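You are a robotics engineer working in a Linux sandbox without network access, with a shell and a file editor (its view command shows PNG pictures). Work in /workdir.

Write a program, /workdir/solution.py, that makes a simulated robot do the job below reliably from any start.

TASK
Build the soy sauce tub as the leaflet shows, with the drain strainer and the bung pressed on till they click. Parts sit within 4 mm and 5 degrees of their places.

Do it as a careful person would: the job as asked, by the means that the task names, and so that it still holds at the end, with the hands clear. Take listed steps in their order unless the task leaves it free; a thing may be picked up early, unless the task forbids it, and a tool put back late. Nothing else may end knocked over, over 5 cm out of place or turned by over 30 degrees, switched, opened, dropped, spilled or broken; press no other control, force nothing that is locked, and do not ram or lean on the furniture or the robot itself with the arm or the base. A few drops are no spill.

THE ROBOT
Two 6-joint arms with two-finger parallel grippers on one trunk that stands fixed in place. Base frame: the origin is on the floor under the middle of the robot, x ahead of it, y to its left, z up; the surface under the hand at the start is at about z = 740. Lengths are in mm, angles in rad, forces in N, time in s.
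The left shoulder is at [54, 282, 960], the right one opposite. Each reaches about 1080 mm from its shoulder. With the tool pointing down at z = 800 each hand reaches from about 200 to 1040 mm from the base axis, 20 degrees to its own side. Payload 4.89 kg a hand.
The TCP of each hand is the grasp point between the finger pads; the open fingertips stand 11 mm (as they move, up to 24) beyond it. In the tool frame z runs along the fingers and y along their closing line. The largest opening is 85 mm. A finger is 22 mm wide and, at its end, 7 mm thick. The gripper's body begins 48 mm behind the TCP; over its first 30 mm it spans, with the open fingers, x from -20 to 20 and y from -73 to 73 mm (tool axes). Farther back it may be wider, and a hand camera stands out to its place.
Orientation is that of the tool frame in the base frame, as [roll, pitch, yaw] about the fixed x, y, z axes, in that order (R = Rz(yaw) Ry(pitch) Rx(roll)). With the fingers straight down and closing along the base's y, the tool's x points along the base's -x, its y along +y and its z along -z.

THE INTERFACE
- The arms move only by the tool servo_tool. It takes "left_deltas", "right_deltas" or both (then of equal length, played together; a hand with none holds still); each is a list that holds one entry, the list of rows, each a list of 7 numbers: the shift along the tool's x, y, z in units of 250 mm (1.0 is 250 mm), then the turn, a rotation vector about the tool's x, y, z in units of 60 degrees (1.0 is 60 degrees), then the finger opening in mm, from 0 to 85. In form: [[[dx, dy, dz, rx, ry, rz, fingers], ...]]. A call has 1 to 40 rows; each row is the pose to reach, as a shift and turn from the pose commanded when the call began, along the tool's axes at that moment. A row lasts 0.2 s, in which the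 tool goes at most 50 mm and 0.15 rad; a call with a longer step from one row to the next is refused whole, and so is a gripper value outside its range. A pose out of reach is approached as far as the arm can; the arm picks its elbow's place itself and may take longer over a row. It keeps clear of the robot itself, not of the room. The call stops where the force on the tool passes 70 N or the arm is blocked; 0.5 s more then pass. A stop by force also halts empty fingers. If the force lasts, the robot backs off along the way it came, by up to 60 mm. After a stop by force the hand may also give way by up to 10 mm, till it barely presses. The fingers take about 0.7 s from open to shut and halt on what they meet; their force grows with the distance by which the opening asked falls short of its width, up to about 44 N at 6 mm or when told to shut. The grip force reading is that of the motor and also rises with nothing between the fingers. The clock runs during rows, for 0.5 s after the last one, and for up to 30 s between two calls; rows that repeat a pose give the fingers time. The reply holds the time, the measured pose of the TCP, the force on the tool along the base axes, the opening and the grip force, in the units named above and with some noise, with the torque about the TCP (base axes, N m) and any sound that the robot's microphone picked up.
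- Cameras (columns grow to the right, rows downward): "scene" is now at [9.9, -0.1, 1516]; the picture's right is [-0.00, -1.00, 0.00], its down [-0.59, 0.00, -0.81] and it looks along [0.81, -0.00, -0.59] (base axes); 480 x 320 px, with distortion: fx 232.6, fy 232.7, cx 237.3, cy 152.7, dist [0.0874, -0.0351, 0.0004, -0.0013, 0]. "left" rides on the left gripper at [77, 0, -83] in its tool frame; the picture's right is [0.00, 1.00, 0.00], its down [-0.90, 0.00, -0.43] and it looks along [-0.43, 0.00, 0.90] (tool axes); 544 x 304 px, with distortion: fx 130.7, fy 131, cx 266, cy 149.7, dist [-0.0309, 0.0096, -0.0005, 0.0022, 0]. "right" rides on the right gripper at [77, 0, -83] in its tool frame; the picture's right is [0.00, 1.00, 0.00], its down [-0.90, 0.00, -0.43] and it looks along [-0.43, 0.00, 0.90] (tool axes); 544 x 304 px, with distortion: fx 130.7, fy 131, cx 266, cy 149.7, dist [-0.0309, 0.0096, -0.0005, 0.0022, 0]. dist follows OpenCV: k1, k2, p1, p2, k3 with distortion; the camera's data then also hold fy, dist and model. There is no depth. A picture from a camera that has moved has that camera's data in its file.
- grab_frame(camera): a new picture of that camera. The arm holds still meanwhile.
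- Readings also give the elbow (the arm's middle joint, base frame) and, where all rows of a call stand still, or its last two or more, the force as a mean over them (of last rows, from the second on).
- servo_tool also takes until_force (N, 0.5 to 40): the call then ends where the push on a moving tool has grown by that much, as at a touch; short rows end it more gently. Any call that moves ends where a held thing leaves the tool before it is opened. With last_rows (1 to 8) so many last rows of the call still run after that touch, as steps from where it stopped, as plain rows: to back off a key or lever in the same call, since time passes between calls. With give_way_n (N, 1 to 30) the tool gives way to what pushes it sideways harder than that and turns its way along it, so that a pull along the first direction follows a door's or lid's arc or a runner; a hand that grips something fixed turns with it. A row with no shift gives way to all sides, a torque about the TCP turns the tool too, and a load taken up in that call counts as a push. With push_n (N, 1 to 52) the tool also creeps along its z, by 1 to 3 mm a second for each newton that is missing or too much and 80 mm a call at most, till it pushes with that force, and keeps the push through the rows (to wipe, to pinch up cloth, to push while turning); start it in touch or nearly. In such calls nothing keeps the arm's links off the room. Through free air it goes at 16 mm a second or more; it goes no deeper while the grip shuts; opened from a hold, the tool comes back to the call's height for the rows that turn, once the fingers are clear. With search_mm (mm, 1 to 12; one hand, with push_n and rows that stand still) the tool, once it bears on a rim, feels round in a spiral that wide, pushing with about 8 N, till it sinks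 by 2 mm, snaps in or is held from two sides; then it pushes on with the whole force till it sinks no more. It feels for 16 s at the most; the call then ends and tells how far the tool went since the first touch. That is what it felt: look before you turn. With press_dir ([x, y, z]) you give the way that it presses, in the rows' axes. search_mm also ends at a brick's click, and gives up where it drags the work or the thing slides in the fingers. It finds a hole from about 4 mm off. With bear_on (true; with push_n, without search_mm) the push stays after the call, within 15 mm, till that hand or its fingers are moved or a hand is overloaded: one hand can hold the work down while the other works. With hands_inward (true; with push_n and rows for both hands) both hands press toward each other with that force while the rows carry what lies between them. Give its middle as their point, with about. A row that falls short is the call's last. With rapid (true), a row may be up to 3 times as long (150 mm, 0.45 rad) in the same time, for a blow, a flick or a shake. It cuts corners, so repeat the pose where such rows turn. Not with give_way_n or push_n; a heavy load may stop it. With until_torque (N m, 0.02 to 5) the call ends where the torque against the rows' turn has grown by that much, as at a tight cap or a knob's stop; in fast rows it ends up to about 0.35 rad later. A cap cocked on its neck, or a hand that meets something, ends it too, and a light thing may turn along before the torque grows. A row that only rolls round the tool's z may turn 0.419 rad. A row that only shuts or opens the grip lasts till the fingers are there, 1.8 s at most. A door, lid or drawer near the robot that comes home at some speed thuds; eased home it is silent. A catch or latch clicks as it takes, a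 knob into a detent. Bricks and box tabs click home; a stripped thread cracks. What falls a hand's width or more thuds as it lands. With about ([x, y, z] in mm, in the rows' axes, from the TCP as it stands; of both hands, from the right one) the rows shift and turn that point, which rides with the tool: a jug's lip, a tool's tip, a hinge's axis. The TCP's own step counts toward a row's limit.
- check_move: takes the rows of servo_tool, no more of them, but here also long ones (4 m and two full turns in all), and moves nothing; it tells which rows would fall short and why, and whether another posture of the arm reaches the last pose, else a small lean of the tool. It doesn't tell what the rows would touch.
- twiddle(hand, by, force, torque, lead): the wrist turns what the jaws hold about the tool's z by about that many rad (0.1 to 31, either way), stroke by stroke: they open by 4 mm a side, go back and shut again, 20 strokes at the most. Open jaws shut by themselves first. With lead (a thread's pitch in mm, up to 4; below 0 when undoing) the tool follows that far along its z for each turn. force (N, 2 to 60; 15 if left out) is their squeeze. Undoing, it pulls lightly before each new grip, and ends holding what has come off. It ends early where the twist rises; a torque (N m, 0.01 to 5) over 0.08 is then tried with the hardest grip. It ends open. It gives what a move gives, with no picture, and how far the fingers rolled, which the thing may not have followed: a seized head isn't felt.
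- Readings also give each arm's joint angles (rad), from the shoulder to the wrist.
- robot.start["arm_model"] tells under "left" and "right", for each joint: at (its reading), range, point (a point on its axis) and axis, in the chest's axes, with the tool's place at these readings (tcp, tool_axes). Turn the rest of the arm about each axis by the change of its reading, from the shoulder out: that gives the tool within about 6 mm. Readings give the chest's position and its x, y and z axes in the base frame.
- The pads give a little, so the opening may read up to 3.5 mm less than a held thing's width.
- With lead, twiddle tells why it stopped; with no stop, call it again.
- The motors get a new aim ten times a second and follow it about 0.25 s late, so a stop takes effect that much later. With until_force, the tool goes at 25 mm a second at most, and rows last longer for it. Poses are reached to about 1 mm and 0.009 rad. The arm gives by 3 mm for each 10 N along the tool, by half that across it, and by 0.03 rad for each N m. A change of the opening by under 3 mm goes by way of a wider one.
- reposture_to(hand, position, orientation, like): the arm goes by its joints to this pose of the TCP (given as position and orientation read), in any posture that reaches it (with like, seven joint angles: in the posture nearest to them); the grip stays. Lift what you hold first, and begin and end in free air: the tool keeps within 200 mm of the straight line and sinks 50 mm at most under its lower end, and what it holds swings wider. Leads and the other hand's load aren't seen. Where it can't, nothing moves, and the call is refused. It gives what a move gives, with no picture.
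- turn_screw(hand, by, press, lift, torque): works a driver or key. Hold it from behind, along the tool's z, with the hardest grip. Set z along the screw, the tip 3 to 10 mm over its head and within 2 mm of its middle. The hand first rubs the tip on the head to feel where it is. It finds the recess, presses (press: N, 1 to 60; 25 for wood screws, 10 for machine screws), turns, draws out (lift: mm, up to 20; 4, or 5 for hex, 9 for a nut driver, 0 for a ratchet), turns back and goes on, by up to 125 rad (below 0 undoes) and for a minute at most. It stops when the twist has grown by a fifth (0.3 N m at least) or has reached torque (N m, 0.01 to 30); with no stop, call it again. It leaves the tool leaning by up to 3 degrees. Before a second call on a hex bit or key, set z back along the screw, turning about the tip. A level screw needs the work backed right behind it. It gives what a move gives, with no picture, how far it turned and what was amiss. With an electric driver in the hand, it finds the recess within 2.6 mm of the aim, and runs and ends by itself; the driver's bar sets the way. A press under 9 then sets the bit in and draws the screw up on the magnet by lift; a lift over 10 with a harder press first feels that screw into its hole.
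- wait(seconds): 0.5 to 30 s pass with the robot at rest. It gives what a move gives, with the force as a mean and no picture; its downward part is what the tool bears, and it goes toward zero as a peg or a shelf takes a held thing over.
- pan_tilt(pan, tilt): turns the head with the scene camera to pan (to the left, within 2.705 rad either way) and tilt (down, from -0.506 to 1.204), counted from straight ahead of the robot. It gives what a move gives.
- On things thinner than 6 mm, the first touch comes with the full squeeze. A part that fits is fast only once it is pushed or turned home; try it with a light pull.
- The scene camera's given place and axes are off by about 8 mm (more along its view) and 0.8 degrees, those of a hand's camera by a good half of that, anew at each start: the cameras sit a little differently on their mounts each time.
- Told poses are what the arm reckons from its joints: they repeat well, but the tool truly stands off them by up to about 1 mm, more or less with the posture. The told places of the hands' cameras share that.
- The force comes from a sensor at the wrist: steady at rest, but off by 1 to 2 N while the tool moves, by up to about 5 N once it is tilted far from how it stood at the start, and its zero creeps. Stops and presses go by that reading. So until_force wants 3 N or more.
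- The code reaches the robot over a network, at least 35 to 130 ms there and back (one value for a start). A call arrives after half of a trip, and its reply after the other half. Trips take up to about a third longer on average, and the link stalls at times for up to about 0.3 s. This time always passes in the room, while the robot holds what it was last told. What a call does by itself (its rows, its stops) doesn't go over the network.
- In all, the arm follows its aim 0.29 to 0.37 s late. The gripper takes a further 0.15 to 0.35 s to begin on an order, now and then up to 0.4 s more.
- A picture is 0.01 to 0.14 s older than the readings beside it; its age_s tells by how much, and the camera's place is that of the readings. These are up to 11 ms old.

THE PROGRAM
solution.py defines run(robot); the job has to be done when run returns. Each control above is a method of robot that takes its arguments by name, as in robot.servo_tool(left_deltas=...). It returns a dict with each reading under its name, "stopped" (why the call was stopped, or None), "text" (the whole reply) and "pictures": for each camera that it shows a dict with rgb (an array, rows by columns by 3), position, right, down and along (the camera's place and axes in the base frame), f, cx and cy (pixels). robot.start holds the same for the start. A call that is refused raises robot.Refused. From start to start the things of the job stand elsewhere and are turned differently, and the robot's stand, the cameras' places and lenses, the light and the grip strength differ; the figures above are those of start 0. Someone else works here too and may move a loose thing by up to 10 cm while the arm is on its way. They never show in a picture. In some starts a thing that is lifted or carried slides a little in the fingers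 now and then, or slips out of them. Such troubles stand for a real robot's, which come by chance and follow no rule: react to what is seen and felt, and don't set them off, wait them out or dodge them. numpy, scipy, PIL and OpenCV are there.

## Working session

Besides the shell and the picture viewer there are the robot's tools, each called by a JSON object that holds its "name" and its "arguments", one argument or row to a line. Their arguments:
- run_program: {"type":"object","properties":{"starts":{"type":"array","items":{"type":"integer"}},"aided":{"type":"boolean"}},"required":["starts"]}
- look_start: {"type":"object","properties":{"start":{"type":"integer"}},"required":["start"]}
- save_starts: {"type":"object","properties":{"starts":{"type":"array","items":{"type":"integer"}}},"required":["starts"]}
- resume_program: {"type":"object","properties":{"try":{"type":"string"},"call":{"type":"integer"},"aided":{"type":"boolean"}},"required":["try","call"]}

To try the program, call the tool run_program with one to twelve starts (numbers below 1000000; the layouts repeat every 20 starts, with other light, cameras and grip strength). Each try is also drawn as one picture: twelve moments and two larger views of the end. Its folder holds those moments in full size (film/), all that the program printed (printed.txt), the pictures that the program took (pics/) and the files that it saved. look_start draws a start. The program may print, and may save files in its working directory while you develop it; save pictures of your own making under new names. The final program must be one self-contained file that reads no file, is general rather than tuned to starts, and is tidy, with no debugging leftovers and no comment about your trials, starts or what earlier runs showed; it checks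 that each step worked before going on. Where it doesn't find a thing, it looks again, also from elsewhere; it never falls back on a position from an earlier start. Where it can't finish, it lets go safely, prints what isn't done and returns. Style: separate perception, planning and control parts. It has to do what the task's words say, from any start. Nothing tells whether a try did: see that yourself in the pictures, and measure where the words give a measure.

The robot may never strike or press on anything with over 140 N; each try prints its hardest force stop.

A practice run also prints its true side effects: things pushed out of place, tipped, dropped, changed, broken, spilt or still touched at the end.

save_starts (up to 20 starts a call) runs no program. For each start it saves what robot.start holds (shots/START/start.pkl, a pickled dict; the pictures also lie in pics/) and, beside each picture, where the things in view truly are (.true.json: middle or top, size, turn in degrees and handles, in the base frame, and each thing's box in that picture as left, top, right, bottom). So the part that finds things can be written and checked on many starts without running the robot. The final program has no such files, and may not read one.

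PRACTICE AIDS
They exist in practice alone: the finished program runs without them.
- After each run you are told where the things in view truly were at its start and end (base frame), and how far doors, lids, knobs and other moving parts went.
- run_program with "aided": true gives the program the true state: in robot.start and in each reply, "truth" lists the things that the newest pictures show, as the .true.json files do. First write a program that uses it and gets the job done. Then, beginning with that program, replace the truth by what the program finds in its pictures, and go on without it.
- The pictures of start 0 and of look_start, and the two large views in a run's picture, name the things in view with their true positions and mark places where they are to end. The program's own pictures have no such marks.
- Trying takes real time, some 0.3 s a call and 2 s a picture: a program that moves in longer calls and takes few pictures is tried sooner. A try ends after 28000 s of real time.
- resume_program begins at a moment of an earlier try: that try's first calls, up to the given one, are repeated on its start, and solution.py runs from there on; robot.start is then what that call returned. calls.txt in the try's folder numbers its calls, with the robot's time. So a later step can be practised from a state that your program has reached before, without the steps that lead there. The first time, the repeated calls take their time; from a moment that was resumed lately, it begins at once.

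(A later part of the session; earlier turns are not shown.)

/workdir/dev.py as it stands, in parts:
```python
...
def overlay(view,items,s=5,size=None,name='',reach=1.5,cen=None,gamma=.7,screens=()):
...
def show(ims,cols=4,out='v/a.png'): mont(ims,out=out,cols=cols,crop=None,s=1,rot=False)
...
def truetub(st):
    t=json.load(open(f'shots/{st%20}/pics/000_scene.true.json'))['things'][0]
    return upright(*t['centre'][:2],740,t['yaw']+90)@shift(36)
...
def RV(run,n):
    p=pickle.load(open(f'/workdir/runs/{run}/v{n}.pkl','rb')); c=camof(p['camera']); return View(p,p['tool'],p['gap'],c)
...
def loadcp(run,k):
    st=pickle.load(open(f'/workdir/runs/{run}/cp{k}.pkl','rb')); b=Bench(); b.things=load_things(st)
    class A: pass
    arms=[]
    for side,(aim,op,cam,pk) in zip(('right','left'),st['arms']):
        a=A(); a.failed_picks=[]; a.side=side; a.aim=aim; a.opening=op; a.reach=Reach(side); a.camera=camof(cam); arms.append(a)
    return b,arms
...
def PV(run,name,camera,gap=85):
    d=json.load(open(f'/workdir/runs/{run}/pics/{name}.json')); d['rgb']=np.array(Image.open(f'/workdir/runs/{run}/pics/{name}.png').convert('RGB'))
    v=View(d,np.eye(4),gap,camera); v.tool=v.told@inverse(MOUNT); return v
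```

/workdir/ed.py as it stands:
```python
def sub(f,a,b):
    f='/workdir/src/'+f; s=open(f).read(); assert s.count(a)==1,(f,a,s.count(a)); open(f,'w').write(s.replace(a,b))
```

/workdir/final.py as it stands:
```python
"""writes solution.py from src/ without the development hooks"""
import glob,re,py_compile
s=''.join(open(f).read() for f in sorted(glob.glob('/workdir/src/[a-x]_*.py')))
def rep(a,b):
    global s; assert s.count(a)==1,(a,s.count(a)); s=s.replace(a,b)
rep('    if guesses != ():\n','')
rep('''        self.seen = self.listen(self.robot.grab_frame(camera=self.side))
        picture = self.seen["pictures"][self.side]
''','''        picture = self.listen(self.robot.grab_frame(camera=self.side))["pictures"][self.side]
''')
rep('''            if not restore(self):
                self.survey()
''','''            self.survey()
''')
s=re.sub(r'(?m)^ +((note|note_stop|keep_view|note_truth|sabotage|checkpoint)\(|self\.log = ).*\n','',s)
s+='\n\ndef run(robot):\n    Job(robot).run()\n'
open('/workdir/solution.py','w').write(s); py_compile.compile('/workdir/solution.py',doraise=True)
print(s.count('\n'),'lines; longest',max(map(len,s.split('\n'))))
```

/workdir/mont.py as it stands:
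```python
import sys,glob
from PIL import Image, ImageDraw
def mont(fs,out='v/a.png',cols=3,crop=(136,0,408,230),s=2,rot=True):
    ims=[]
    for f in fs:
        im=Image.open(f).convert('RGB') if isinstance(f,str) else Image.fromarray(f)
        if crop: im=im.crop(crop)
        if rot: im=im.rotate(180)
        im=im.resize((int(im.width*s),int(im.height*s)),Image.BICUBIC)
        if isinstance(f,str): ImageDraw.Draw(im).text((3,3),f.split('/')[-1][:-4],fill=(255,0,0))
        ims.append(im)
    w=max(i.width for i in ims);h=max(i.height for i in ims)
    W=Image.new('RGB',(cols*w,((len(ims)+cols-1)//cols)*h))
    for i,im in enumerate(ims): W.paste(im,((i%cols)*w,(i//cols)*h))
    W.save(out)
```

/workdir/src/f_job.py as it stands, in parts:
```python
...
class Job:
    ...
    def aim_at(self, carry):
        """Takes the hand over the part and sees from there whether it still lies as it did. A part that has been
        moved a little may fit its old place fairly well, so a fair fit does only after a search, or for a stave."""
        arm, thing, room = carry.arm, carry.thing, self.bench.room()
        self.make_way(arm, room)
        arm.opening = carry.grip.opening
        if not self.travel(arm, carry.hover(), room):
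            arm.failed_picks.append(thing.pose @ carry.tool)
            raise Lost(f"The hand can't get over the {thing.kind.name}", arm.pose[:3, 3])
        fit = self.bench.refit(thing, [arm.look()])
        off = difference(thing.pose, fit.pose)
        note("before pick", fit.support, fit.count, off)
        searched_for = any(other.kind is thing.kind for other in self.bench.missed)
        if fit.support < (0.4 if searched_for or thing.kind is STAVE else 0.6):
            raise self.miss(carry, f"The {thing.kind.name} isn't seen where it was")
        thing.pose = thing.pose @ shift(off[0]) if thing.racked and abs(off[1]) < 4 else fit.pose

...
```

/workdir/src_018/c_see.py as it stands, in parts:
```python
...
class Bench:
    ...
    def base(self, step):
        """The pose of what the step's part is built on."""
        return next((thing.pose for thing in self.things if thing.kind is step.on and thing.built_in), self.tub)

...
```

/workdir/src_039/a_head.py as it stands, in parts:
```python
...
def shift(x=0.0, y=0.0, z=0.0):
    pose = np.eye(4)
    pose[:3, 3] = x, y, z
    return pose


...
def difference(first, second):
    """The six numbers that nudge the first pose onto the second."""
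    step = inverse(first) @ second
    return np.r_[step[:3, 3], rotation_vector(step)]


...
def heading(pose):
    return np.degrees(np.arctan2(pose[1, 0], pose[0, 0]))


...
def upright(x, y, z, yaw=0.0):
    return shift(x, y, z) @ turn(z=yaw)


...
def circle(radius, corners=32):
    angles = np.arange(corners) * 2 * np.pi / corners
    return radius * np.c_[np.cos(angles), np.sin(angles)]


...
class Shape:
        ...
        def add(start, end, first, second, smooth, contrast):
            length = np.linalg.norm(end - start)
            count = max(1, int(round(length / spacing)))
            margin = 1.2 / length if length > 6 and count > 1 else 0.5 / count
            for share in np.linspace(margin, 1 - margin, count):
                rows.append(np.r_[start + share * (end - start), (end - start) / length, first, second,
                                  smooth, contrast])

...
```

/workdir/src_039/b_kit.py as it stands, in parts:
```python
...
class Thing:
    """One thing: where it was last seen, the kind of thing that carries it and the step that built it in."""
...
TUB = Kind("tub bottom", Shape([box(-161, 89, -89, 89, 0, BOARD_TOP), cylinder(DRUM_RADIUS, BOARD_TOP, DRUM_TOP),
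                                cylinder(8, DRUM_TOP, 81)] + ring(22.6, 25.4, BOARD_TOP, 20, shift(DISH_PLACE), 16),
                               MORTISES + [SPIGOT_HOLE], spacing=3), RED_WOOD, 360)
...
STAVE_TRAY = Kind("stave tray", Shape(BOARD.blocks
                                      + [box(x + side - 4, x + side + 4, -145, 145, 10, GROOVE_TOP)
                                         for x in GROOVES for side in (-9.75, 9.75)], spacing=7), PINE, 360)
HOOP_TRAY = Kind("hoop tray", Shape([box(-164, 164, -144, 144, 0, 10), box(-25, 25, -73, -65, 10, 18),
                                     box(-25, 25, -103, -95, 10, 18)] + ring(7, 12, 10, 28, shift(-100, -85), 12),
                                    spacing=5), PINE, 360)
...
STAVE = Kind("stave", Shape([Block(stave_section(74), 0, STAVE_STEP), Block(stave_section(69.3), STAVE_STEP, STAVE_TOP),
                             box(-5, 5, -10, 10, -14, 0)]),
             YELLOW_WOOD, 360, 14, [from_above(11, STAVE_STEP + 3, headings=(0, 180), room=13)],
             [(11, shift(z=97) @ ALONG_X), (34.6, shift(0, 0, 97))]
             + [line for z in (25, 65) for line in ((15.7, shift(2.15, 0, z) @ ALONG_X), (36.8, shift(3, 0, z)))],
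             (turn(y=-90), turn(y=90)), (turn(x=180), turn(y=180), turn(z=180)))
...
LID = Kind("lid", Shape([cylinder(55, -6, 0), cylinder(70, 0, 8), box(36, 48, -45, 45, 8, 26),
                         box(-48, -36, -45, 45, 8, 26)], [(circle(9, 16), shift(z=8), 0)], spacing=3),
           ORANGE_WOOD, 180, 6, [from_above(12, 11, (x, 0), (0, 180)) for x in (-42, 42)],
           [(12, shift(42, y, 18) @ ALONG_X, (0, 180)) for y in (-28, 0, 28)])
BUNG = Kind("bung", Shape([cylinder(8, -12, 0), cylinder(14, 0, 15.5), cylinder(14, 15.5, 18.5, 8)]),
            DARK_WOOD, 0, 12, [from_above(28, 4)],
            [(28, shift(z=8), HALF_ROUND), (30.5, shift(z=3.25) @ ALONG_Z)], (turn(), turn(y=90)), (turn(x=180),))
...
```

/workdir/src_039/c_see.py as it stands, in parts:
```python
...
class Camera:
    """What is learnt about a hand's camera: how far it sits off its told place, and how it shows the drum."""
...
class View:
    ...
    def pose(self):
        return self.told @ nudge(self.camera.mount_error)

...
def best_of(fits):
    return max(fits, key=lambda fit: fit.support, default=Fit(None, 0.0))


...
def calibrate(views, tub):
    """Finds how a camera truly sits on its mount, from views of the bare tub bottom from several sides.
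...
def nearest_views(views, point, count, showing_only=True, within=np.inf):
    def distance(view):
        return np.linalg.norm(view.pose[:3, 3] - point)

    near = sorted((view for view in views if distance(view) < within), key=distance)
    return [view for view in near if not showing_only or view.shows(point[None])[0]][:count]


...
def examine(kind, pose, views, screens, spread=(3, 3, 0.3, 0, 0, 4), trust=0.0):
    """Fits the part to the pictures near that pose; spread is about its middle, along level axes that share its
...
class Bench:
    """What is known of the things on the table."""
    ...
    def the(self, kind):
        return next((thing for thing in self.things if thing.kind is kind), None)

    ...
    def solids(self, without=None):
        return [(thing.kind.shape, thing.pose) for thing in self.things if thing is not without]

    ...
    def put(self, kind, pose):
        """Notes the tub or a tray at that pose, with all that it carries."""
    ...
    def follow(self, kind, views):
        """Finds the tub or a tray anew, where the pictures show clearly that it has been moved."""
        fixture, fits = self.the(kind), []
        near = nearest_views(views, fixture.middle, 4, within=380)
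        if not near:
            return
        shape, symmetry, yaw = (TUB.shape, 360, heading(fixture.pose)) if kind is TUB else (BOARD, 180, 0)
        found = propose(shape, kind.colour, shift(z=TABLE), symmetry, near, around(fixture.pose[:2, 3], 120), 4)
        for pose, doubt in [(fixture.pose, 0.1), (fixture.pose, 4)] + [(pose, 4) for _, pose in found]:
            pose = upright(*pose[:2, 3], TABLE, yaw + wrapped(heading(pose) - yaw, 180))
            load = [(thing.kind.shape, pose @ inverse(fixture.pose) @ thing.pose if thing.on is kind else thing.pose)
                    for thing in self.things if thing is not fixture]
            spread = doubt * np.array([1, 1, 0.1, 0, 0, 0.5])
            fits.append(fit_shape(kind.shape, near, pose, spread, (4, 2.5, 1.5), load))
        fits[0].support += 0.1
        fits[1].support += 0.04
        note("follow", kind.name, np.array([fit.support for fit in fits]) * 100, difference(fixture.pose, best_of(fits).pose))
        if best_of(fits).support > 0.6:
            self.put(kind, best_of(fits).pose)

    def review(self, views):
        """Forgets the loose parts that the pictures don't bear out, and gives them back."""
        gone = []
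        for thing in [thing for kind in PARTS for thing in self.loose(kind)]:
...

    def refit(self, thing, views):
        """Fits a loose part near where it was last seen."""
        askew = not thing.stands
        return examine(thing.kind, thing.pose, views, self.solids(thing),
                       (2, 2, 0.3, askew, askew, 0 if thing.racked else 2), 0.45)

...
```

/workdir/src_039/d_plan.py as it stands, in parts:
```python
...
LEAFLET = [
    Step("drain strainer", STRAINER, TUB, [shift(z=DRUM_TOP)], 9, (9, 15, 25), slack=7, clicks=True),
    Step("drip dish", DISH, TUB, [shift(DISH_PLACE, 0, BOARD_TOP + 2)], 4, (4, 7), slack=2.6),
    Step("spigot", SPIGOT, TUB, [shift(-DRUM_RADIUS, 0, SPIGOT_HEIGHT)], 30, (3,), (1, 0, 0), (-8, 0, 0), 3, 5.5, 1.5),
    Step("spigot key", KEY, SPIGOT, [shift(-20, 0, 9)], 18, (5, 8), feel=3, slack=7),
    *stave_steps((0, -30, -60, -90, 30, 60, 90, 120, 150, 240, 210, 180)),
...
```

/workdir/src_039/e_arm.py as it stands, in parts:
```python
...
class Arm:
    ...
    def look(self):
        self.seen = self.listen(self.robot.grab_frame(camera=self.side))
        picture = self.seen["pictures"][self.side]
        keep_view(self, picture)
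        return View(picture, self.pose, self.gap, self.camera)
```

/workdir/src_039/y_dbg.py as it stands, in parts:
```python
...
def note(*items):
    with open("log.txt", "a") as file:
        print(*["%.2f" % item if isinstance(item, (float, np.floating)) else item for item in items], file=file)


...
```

```bash
cd /workdir; cat > x/f78.py <<'E'
import sys; sys.path.insert(0,'/workdir')
import dev
from dev import *
dev.note=print
np.set_printoptions(precision=1,suppress=True,linewidth=170)
run='039_start78'
cam_=Camera(); V=[PV(run,n+'_left',cam_) for n in ('031','034','036','039')]
tub=calibrate(V,truetub(78)).pose; print(tub[:3,3],heading(tub))
def bench():
    b=Bench(); tray=upright(788,235,740)
    b.things=[Thing(TUB,tub),Thing(STAVE_TRAY,tray),Thing(HOOP_TRAY,upright(788,-325,740)),Thing(LID,upright(698.6,294.8,757),STAVE_TRAY),Thing(BUNG,upright(663,165,764),STAVE_TRAY)]
    for step in LEAFLET[:18]:
        t=Thing(step.kind,step.base(b)@step.places[0],TUB); t.step=step; b.things.append(t)
    return b
b=bench(); fresh=[PV(run,n+'_left',cam_) for n in ('414','416','418','421','423')]
near=nearest_views(fresh,b.the(TUB).middle,4,within=380); print(len(near),[v.pose[:3,3] for v in near])
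b.follow(TUB,fresh); print(b.the(TUB).pose[:3,3],heading(b.the(TUB).pose))
show([overlay(v,[(TUB.shape,p)],s=3,screens=bb.solids(bb.the(TUB))) for v in near for p,bb in ((tub,bench()),(b.the(TUB).pose,b))],cols=2)
E
python x/f78.py; grep -n "def nearest_views" -A12 src/c_see.py; grep -n "^def fit_shape" -A32 src/c_see.py; grep -h "^follow" runs/0[23]*/log.txt | grep -E "\[ *-?[0-9]{2,}\.[0-9]? +-?[0-9.]+ +-?[0-9.]+ +-?[0-9.]+ +-?[0-9.]+ +-?[0-9.]+ *\]$|[0-9]{2}\.[0-9]? *\]$" | head
```

```text
alone 1 0.8604353393085787
alone 1 0.9183135704874835
alone 1 0.9313593539703903
alone 1 0.8963254593175853
[841.2 -54.6 740.2] -6.038692502581534
1 [array([737.5, 209.6, 986.6])]
follow tub bottom [53.9 60.3 52.5 62.9 46.4 35.7] [-71.9 -75.4  -0.2   0.    0.  -89.6]
[ 761.8 -122.1  740.1] -95.60345266339823
302:def nearest_views(views, point, count, showing_only=True, within=np.inf):
303-    def distance(view):
304-        return np.linalg.norm(view.pose[:3, 3] - point)
305-
306-    near = sorted((view for view in views if distance(view) < within), key=distance)
307-    return [view for view in near if not showing_only or view.shows(point[None])[0]][:count]
308-
309-
310-def colour_match(kind, pose, views, screens=()):
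311-    """How well the pictures show the part's colour where its body would be."""
312-    points, matches = apply(pose, kind.core), []
313-    for view in views:
314-        seen = unscreened(points, view.pose[:3, 3], screens, view.shows(points))
157:def fit_shape(shape, views, pose, spread, reaches=(3, 2, 1.5), screens=(), about=None):
158-    """Refines the shape's pose. spread is how far it may be off in the six directions of its own frame, or
159-    of the frame `about`; reaches are the search distances in pixels, one for each round.
160-
161-    Neighbouring edge points share their errors, so those of one picture count as 80 at most.
162-    """
163-    about, spread = pose if about is None else about, np.asarray(spread, float)
164-    free, within = spread > 0, inverse(about) @ pose
165-    to_camera = [inverse(view.pose) for view in views]
166-
167-    def placed(values):
168-        six = np.zeros(6)
169-        six[free] = values
170-        return about @ nudge(six) @ within
171-
172-    def residuals(values):
173-        now = placed(values)
174-        return np.concatenate([edge.misses(frame @ now) for edge, frame in zip(edges, to_camera)])
175-
176-    values = np.zeros(free.sum())
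177-    for reach in reaches:
178-        edges = [Edges(view, shape, placed(values), reach, screens) for view in views]
179-        if sum(len(edge.weight) for edge in edges) < 12:
180-            return Fit(pose, 0.0)
181-        weights = np.concatenate([edge.weight / max(1, edge.weight.sum() / 80) for edge in edges])
182-        values = solve(residuals, values, spread[free], weights, 0.6 * reach)
183-    strong = np.concatenate([edge.strength for edge in edges]) > 0.05
184-    return Fit(placed(values), np.mean(strong & (np.abs(residuals(values)) < 0.7)), len(strong))
185-
186-
187-def chart(views, corner, size, cell, z, colour):
188-    """The views laid on the level plane at height z; what truly lies at that height adds up over the views.
189-
follow stave tray [36.8 31.6 79.5 42.6 42.1 46.2] [-64.7  52.7  -0.1   0.    0.   -4.2]
```

View /workdir/v/a.png

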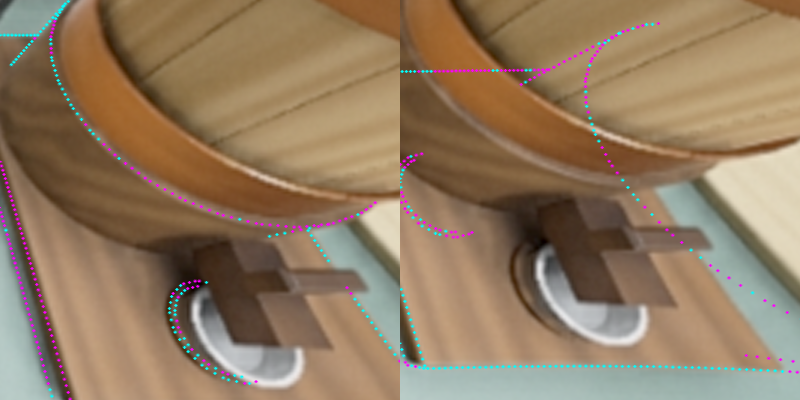

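```bash
cd /workdir
cat > x/hv.py <<'E'
import sys,re; sys.path.insert(0,'/workdir')
from dev import *
np.set_printoptions(precision=1,suppress=True,linewidth=170)
for f in sorted(glob.glob('runs/026*/log.txt')+glob.glob('runs/033*/log.txt')+glob.glob('runs/037*/log.txt')+glob.glob('runs/025_start3[06]/log.txt')+glob.glob('runs/032*/log.txt')):
    run=f.split('/')[1]; cp=v=name=None; seen=set()
    for l in open(f):
        if l.startswith('checkpoint'): cp=int(l.split()[1])
        if l.startswith('  view'): v=int(l.split()[1])
        if l.startswith('== '): name=re.match(r'== (.*?) (left|right)',l).group(1)
        m=re.match(r'before pick (\S+)',l)
        if m and not name.startswith(('stave','a groove','the table')) and name not in seen:
            seen.add(name)
            if float(m.group(1))<0.66:
                try: b,arms=loadcp(run,cp); view=RV(run,v)
                except Exception as e: print(run,'x'); continue
                t=b.the(KINDS[name]); p0=t.pose; out=[]
                for d in ((0,0),(3,0),(-3,0),(0,3),(0,-3)):
                    t.pose=shift(*d)@p0; fit=b.refit(t,[view]); out.append('%.2f%s'%(fit.support,(fit.pose[:2,3]-p0[:2,3])))
                t.pose=p0; t.pose=b.refit(t,[view]).pose; fit=b.refit(t,[view])
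                print(run,name,m.group(1),*out,'again %.2f'%fit.support,fit.pose[:2,3]-p0[:2,3],flush=True)
E
python x/hv.py | sed -E 's/ +/ /g; s/\[ /[/g'
```

```text
025_start30 drain strainer 0.38 0.38[0.6 0.2] 0.41[2.8 0.2] 0.32[-2.6 -0.6] 0.47[0.8 2.7] 0.45[0.5 -2.9] again 0.41 [1.4 0.4]
025_start36 drain strainer 0.47 0.47[2.5 -0.3] 0.43[3.5 -0.4] 0.44[-0.1 0.4] 0.46[2.4 2.8] 0.55[0.1 -4.4] again 0.47 [3.2 -0.4]
026_start38 drip dish 0.57 0.57[2.1 -1.8] 0.58[2.6 -1.7] 0.48[-3.2 0.3] 0.45[0.8 3.7] 0.50[1.5 -2.7] again 0.55 [2.1 -1.8]
026_start38 lid 0.48 0.48[1.3 -0.5] 0.43[2.2 0.3] 0.43[-2.6 -0.4] 0.45[-0.2 3.3] 0.62[1.9 -4.1] again 0.44 [2.2 -0.1]
026_start39 lid 0.62 0.62[1. -0.2] 0.61[1.1 -0.1] 0.43[-1.5 0.5] 0.57[1. 2.3] 0.85[1. -2.2] again 0.86 [1. -2.1]
026_start41 lid 0.65 0.65[1.1 -2.1] 0.69[1.2 -2.1] 0.39[-1.6 -0.1] 0.45[1.2 2.6] 0.65[1. -2.4] again 0.66 [1. -2.3]
026_start46 lid 0.29 0.29[-0.2 -0.5] 0.31[1.7 -0.5] 0.39[-1.6 -0.6] 0.26[-0.1 3.4] 0.39[0.1 -4.4] again 0.37 [-1.1 -1.4]
026_start47 drain strainer 0.43 0.43[-1.1 0.8] 0.45[4.8 1.6] 0.51[-2. 0.8] 0.54[1. 4.5] 0.47[-0.9 -2.6] again 0.50 [-1.6 1. ]
026_start47 narrow hoop 0.65 0.65[1.4 0. ] 0.65[1.5 -0. ] 0.49[-1.4 0.7] 0.55[0.7 1.3] 0.40[1.3 -2.6] again 0.65 [1.4 0. ]
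032_start50 broad hoop 0.27 0.27[0.7 -0.6] 0.26[3.1 -0.4] 0.27[-2.6 -0.5] 0.27[0.8 2.2] 0.21[0.4 -3.5] again 0.28 [1.1 -1.7]
033_start60 drain strainer 0.49 0.49[-0.4 1.1] 0.47[3.9 1.7] 0.36[-1.2 0.6] 0.48[-0.6 1.4] 0.25[-0.4 -2.6] again 0.44 [-0.4 1.1]
033_start65 narrow hoop 0.20 0.20[0.2 -0.9] 0.17[4.2 -1.2] 0.19[-3.8 -0.2] 0.21[-0.4 2.9] 0.18[0.4 -3.7] again 0.22 [0.3 -1.4]
033_start66 spigot key 0.38 0.38[2.6 1.6] 0.69[3.2 1. ] 0.48[-3.2 1.3] 0.45[0.7 1.5] 0.71[3.3 -2.9] again 0.71 [3.2 1.2]
037_start43 lid 0.55 0.55[2. 0.7] 0.61[2.6 0.5] 0.48[-1.4 0.3] 0.38[1.2 3.4] 0.78[2.4 -2.8] again 0.63 [2.2 0.8]
037_start44 spigot key 0.59 0.59[1.1 0.9] 0.60[1.3 0.9] 0.49[-4.3 0.7] 0.57[1.1 1. ] 0.61[1.2 0.7] again 0.63 [1.2 0.9]
037_start44 broad hoop 0.63 0.63[1.1 -0.5] 0.56[3.2 0.3] 0.43[-1.4 0.4] 0.45[0.4 3. ] 0.50[1.4 -2.9] again 0.68 [0.8 -0.3]
037_start44 lid 0.59 0.59[1.4 1. ] 0.55[1.7 0.6] 0.44[-2.3 0.5] 0.58[1.6 2.3] 0.75[1.5 -3.2] again 0.60 [1.2 1.3]
```

```bash
cd /workdir; python - <<'E'
from ed import sub
sub('c_see.py','''        """Finds the tub or a tray anew, where the pictures show clearly that it has been moved."""
        fixture, fits = self.the(kind), []''','''        """Finds the tub or a tray anew, where the pictures show clearly that it has been moved. The corners of a board
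        are all alike, so a place far off takes more than one picture and a much better fit."""
        fixture, fits = self.the(kind), []''')
sub('c_see.py','''        fits[0].support += 0.1
        fits[1].support += 0.04
        note("follow", kind.name, np.array([fit.support for fit in fits]) * 100, difference(fixture.pose, best_of(fits).pose))
        if best_of(fits).support > 0.6:
            self.put(kind, best_of(fits).pose)
''','''        fits[0].support += 0.1
        fits[1].support += 0.04
        best, far_off = best_of(fits[:2]), best_of(fits[2:])
        if len(near) > 1 and far_off.support > best.support + 0.12:
            best = far_off
        note("follow", kind.name, np.array([fit.support for fit in fits]) * 100, difference(fixture.pose, best.pose))
        if best.support > 0.6:
            self.put(kind, best.pose)
''')
sub('c_see.py','''    def refit(self, thing, views):
        """Fits a loose part near where it was last seen."""
        askew = not thing.stands
        return examine(thing.kind, thing.pose, views, self.solids(thing),''','''    def refit(self, thing, views, offset=(0, 0)):
        """Fits a loose part near where it was last seen, beginning at that offset from there."""
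        askew = not thing.stands
        return examine(thing.kind, shift(*offset) @ thing.pose, views, self.solids(thing),''')
sub('f_job.py','''        fit = self.bench.refit(thing, [arm.look()])
        off = difference(thing.pose, fit.pose)
        note("before pick", fit.support, fit.count, off)
        searched_for = any(other.kind is thing.kind for other in self.bench.missed)
        if fit.support < (0.4 if searched_for or thing.kind is STAVE else 0.6):
''','''        views = [arm.look()]
        fit = self.bench.refit(thing, views)
        bar = 0.4 if thing.kind is STAVE or any(other.kind is thing.kind for other in self.bench.missed) else 0.6
        if 0.4 < fit.support < bar:
            fit = best_of(self.bench.refit(thing, views, offset) for offset in circle(3, 4))
        off = difference(thing.pose, fit.pose)
        note("before pick", fit.support, fit.count, off)
        if fit.support < bar:
''')
E
grep -n "def best_of" -A3 src/c_see.py; grep -n "def circle" -A5 src/a_head.py; python x/f78.py | tail -2; python - <<'E'
import json,glob,os
for run in ('034_start70','039_start83','039_start84'):
  print(run)
  for f in sorted(glob.glob(f'runs/{run}/pics/*_left.json')):
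    d=json.load(open(f)); p=d['position']
    if int(os.path.basename(f)[:3])>250 and p[2]<900 and p[0]<770 and p[1]>170: print('  ',os.path.basename(f),[round(x) for x in p],[round(x,2) for x in d['along']])
  print('  ',[os.path.basename(f)[:3] for f in sorted(glob.glob(f'runs/{run}/pics/*_left.json'))[:10]])
E
```

```text
153:def best_of(fits):
154-    return max(fits, key=lambda fit: fit.support, default=Fit(None, 0.0))
155-
156-
106:def circle(radius, corners=32):
107-    angles = np.arange(corners) * 2 * np.pi / corners
108-    return radius * np.c_[np.cos(angles), np.sin(angles)]
109-
110-
111-def rectangle(x0, x1, y0, y1):
follow tub bottom [53.9 60.3 52.5 62.9 46.4 35.7] [-0.7  0.1 -0.2  0.   0.   0.5]
[840.5 -54.5 740. ] -5.58644838631638
034_start70
   345_left.json [655, 418, 846] [0.0, -0.87, -0.5]
   407_left.json [561, 216, 862] [0.7, -0.35, -0.63]
   ['000', '022', '024', '027', '029', '031', '034', '036', '039', '060']
039_start83
   345_left.json [660, 413, 855] [-0.0, -0.82, -0.57]
   358_left.json [554, 272, 870] [0.81, -0.11, -0.57]
   366_left.json [654, 363, 866] [0.03, -0.77, -0.63]
   379_left.json [610, 257, 874] [0.35, -0.62, -0.7]
   ['000', '022', '024', '027', '029', '031', '034', '036', '039', '060']
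039_start84
   410_left.json [658, 409, 866] [-0.0, -0.77, -0.64]
   424_left.json [552, 305, 870] [0.82, -0.06, -0.58]
   432_left.json [740, 181, 865] [-0.0, 0.77, -0.64]
   446_left.json [605, 255, 872] [0.36, -0.61, -0.7]
   ['000', '022', '025', '027', '029', '032', '034', '037', '039', '060']
```

```bash
cd /workdir; cat > x/hv2.py <<'E'
import sys; sys.path.insert(0,'/workdir')
from dev import *
np.set_printoptions(precision=1,suppress=True,linewidth=170)
for run,n in (('034_start70','345'),('039_start78','411'),('039_start83','345'),('039_start84','410')):
    c=Camera(); names=[os.path.basename(f)[:-5] for f in sorted(glob.glob(f'runs/{run}/pics/*_left.json'))]
    calibrate([PV(run,m,c) for m in names[5:9]],truetub(int(run[-2:])))
    view=PV(run,n+'_left',c,26); out=[]
    for p in ((698.6,294.8),(698.6,298),(700,292),(697,297)):
        b=Bench(); t=Thing(LID,upright(*p,757),STAVE_TRAY); b.things=[Thing(STAVE_TRAY,upright(788,235,740)),t]
        f=b.refit(t,[view]); g=best_of(b.refit(t,[view],o) for o in circle(3,4)); out.append('%.2f>%.2f%s'%(f.support,g.support,g.pose[:2,3]))
    print(run,*out)
E
python x/hv2.py
```

```text
034_start70 0.48>0.45[698.2 298. ] 0.45>0.47[698.3 295.6] 0.39>0.48[698.1 291.1] 0.45>0.45[698.1 294.6]
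039_start78 0.58>0.77[702.6 295.6] 0.50>0.58[701.6 295. ] 0.48>0.75[702.5 295.6] 0.40>0.75[702.5 295.7]
039_start83 0.35>0.35[698.2 291.3] 0.31>0.34[698.2 294.9] 0.34>0.35[698.4 294.5] 0.30>0.34[698.  294.4]
039_start84 0.80>0.80[700.1 293.8] 0.57>0.80[700.1 293.8] 0.80>0.81[700.1 293.8] 0.46>0.79[700.  293.8]
```

```bash
cd /workdir; python sim.py 2 16 | cut -c1-80; rm -f log.txt; python final.py; awk 'length>120' solution.py; python -m py_compile solution.py; diff final_039.py.txt solution.py; rm -rf src_040; cp -r src src_040; cp solution.py final_040.py.txt
```

```text
The tub is built.
2 [859.9 -33.1] -5 notouch 0 sim 487 cpu 13 slowest 0.8 r10 l0 r0 r0 r50(00) r40
The tub is built.
16 [834.5 -36.7] 10 notouch 0 sim 493 cpu 13 slowest 0.7 r5 l0 r0 r0 l35(13) r30
2148 lines; longest 120
1069c1069,1070
<         """Finds the tub or a tray anew, where the pictures show clearly that it has been moved."""
---
>         """Finds the tub or a tray anew, where the pictures show clearly that it has been moved. The corners of a board
>         are all alike, so a place far off takes more than one picture and a much better fit."""
1084,1085c1085,1089
<         if best_of(fits).support > 0.6:
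<             self.put(kind, best_of(fits).pose)
---
>         best, far_off = best_of(fits[:2]), best_of(fits[2:])
>         if len(near) > 1 and far_off.support > best.support + 0.12:
>             best = far_off
>         if best.support > 0.6:
>             self.put(kind, best.pose)
1097,1098c1101,1102
<     def refit(self, thing, views):
<         """Fits a loose part near where it was last seen."""
---
>     def refit(self, thing, views, offset=(0, 0)):
>         """Fits a loose part near where it was last seen, beginning at that offset from there."""
1100c1104
<         return examine(thing.kind, thing.pose, views, self.solids(thing),
---
>         return examine(thing.kind, shift(*offset) @ thing.pose, views, self.solids(thing),
1874c1878,1882
<         fit = self.bench.refit(thing, [arm.look()])
---
>         views = [arm.look()]
>         fit = self.bench.refit(thing, views)
>         bar = 0.4 if thing.kind is STAVE or any(other.kind is thing.kind for other in self.bench.missed) else 0.6
>         if 0.4 < fit.support < bar:
>             fit = best_of(self.bench.refit(thing, views, offset) for offset in circle(3, 4))
1876,1877c1884
<         searched_for = any(other.kind is thing.kind for other in self.bench.missed)
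<         if fit.support < (0.4 if searched_for or thing.kind is STAVE else 0.6):
---
>         if fit.support < bar:
```

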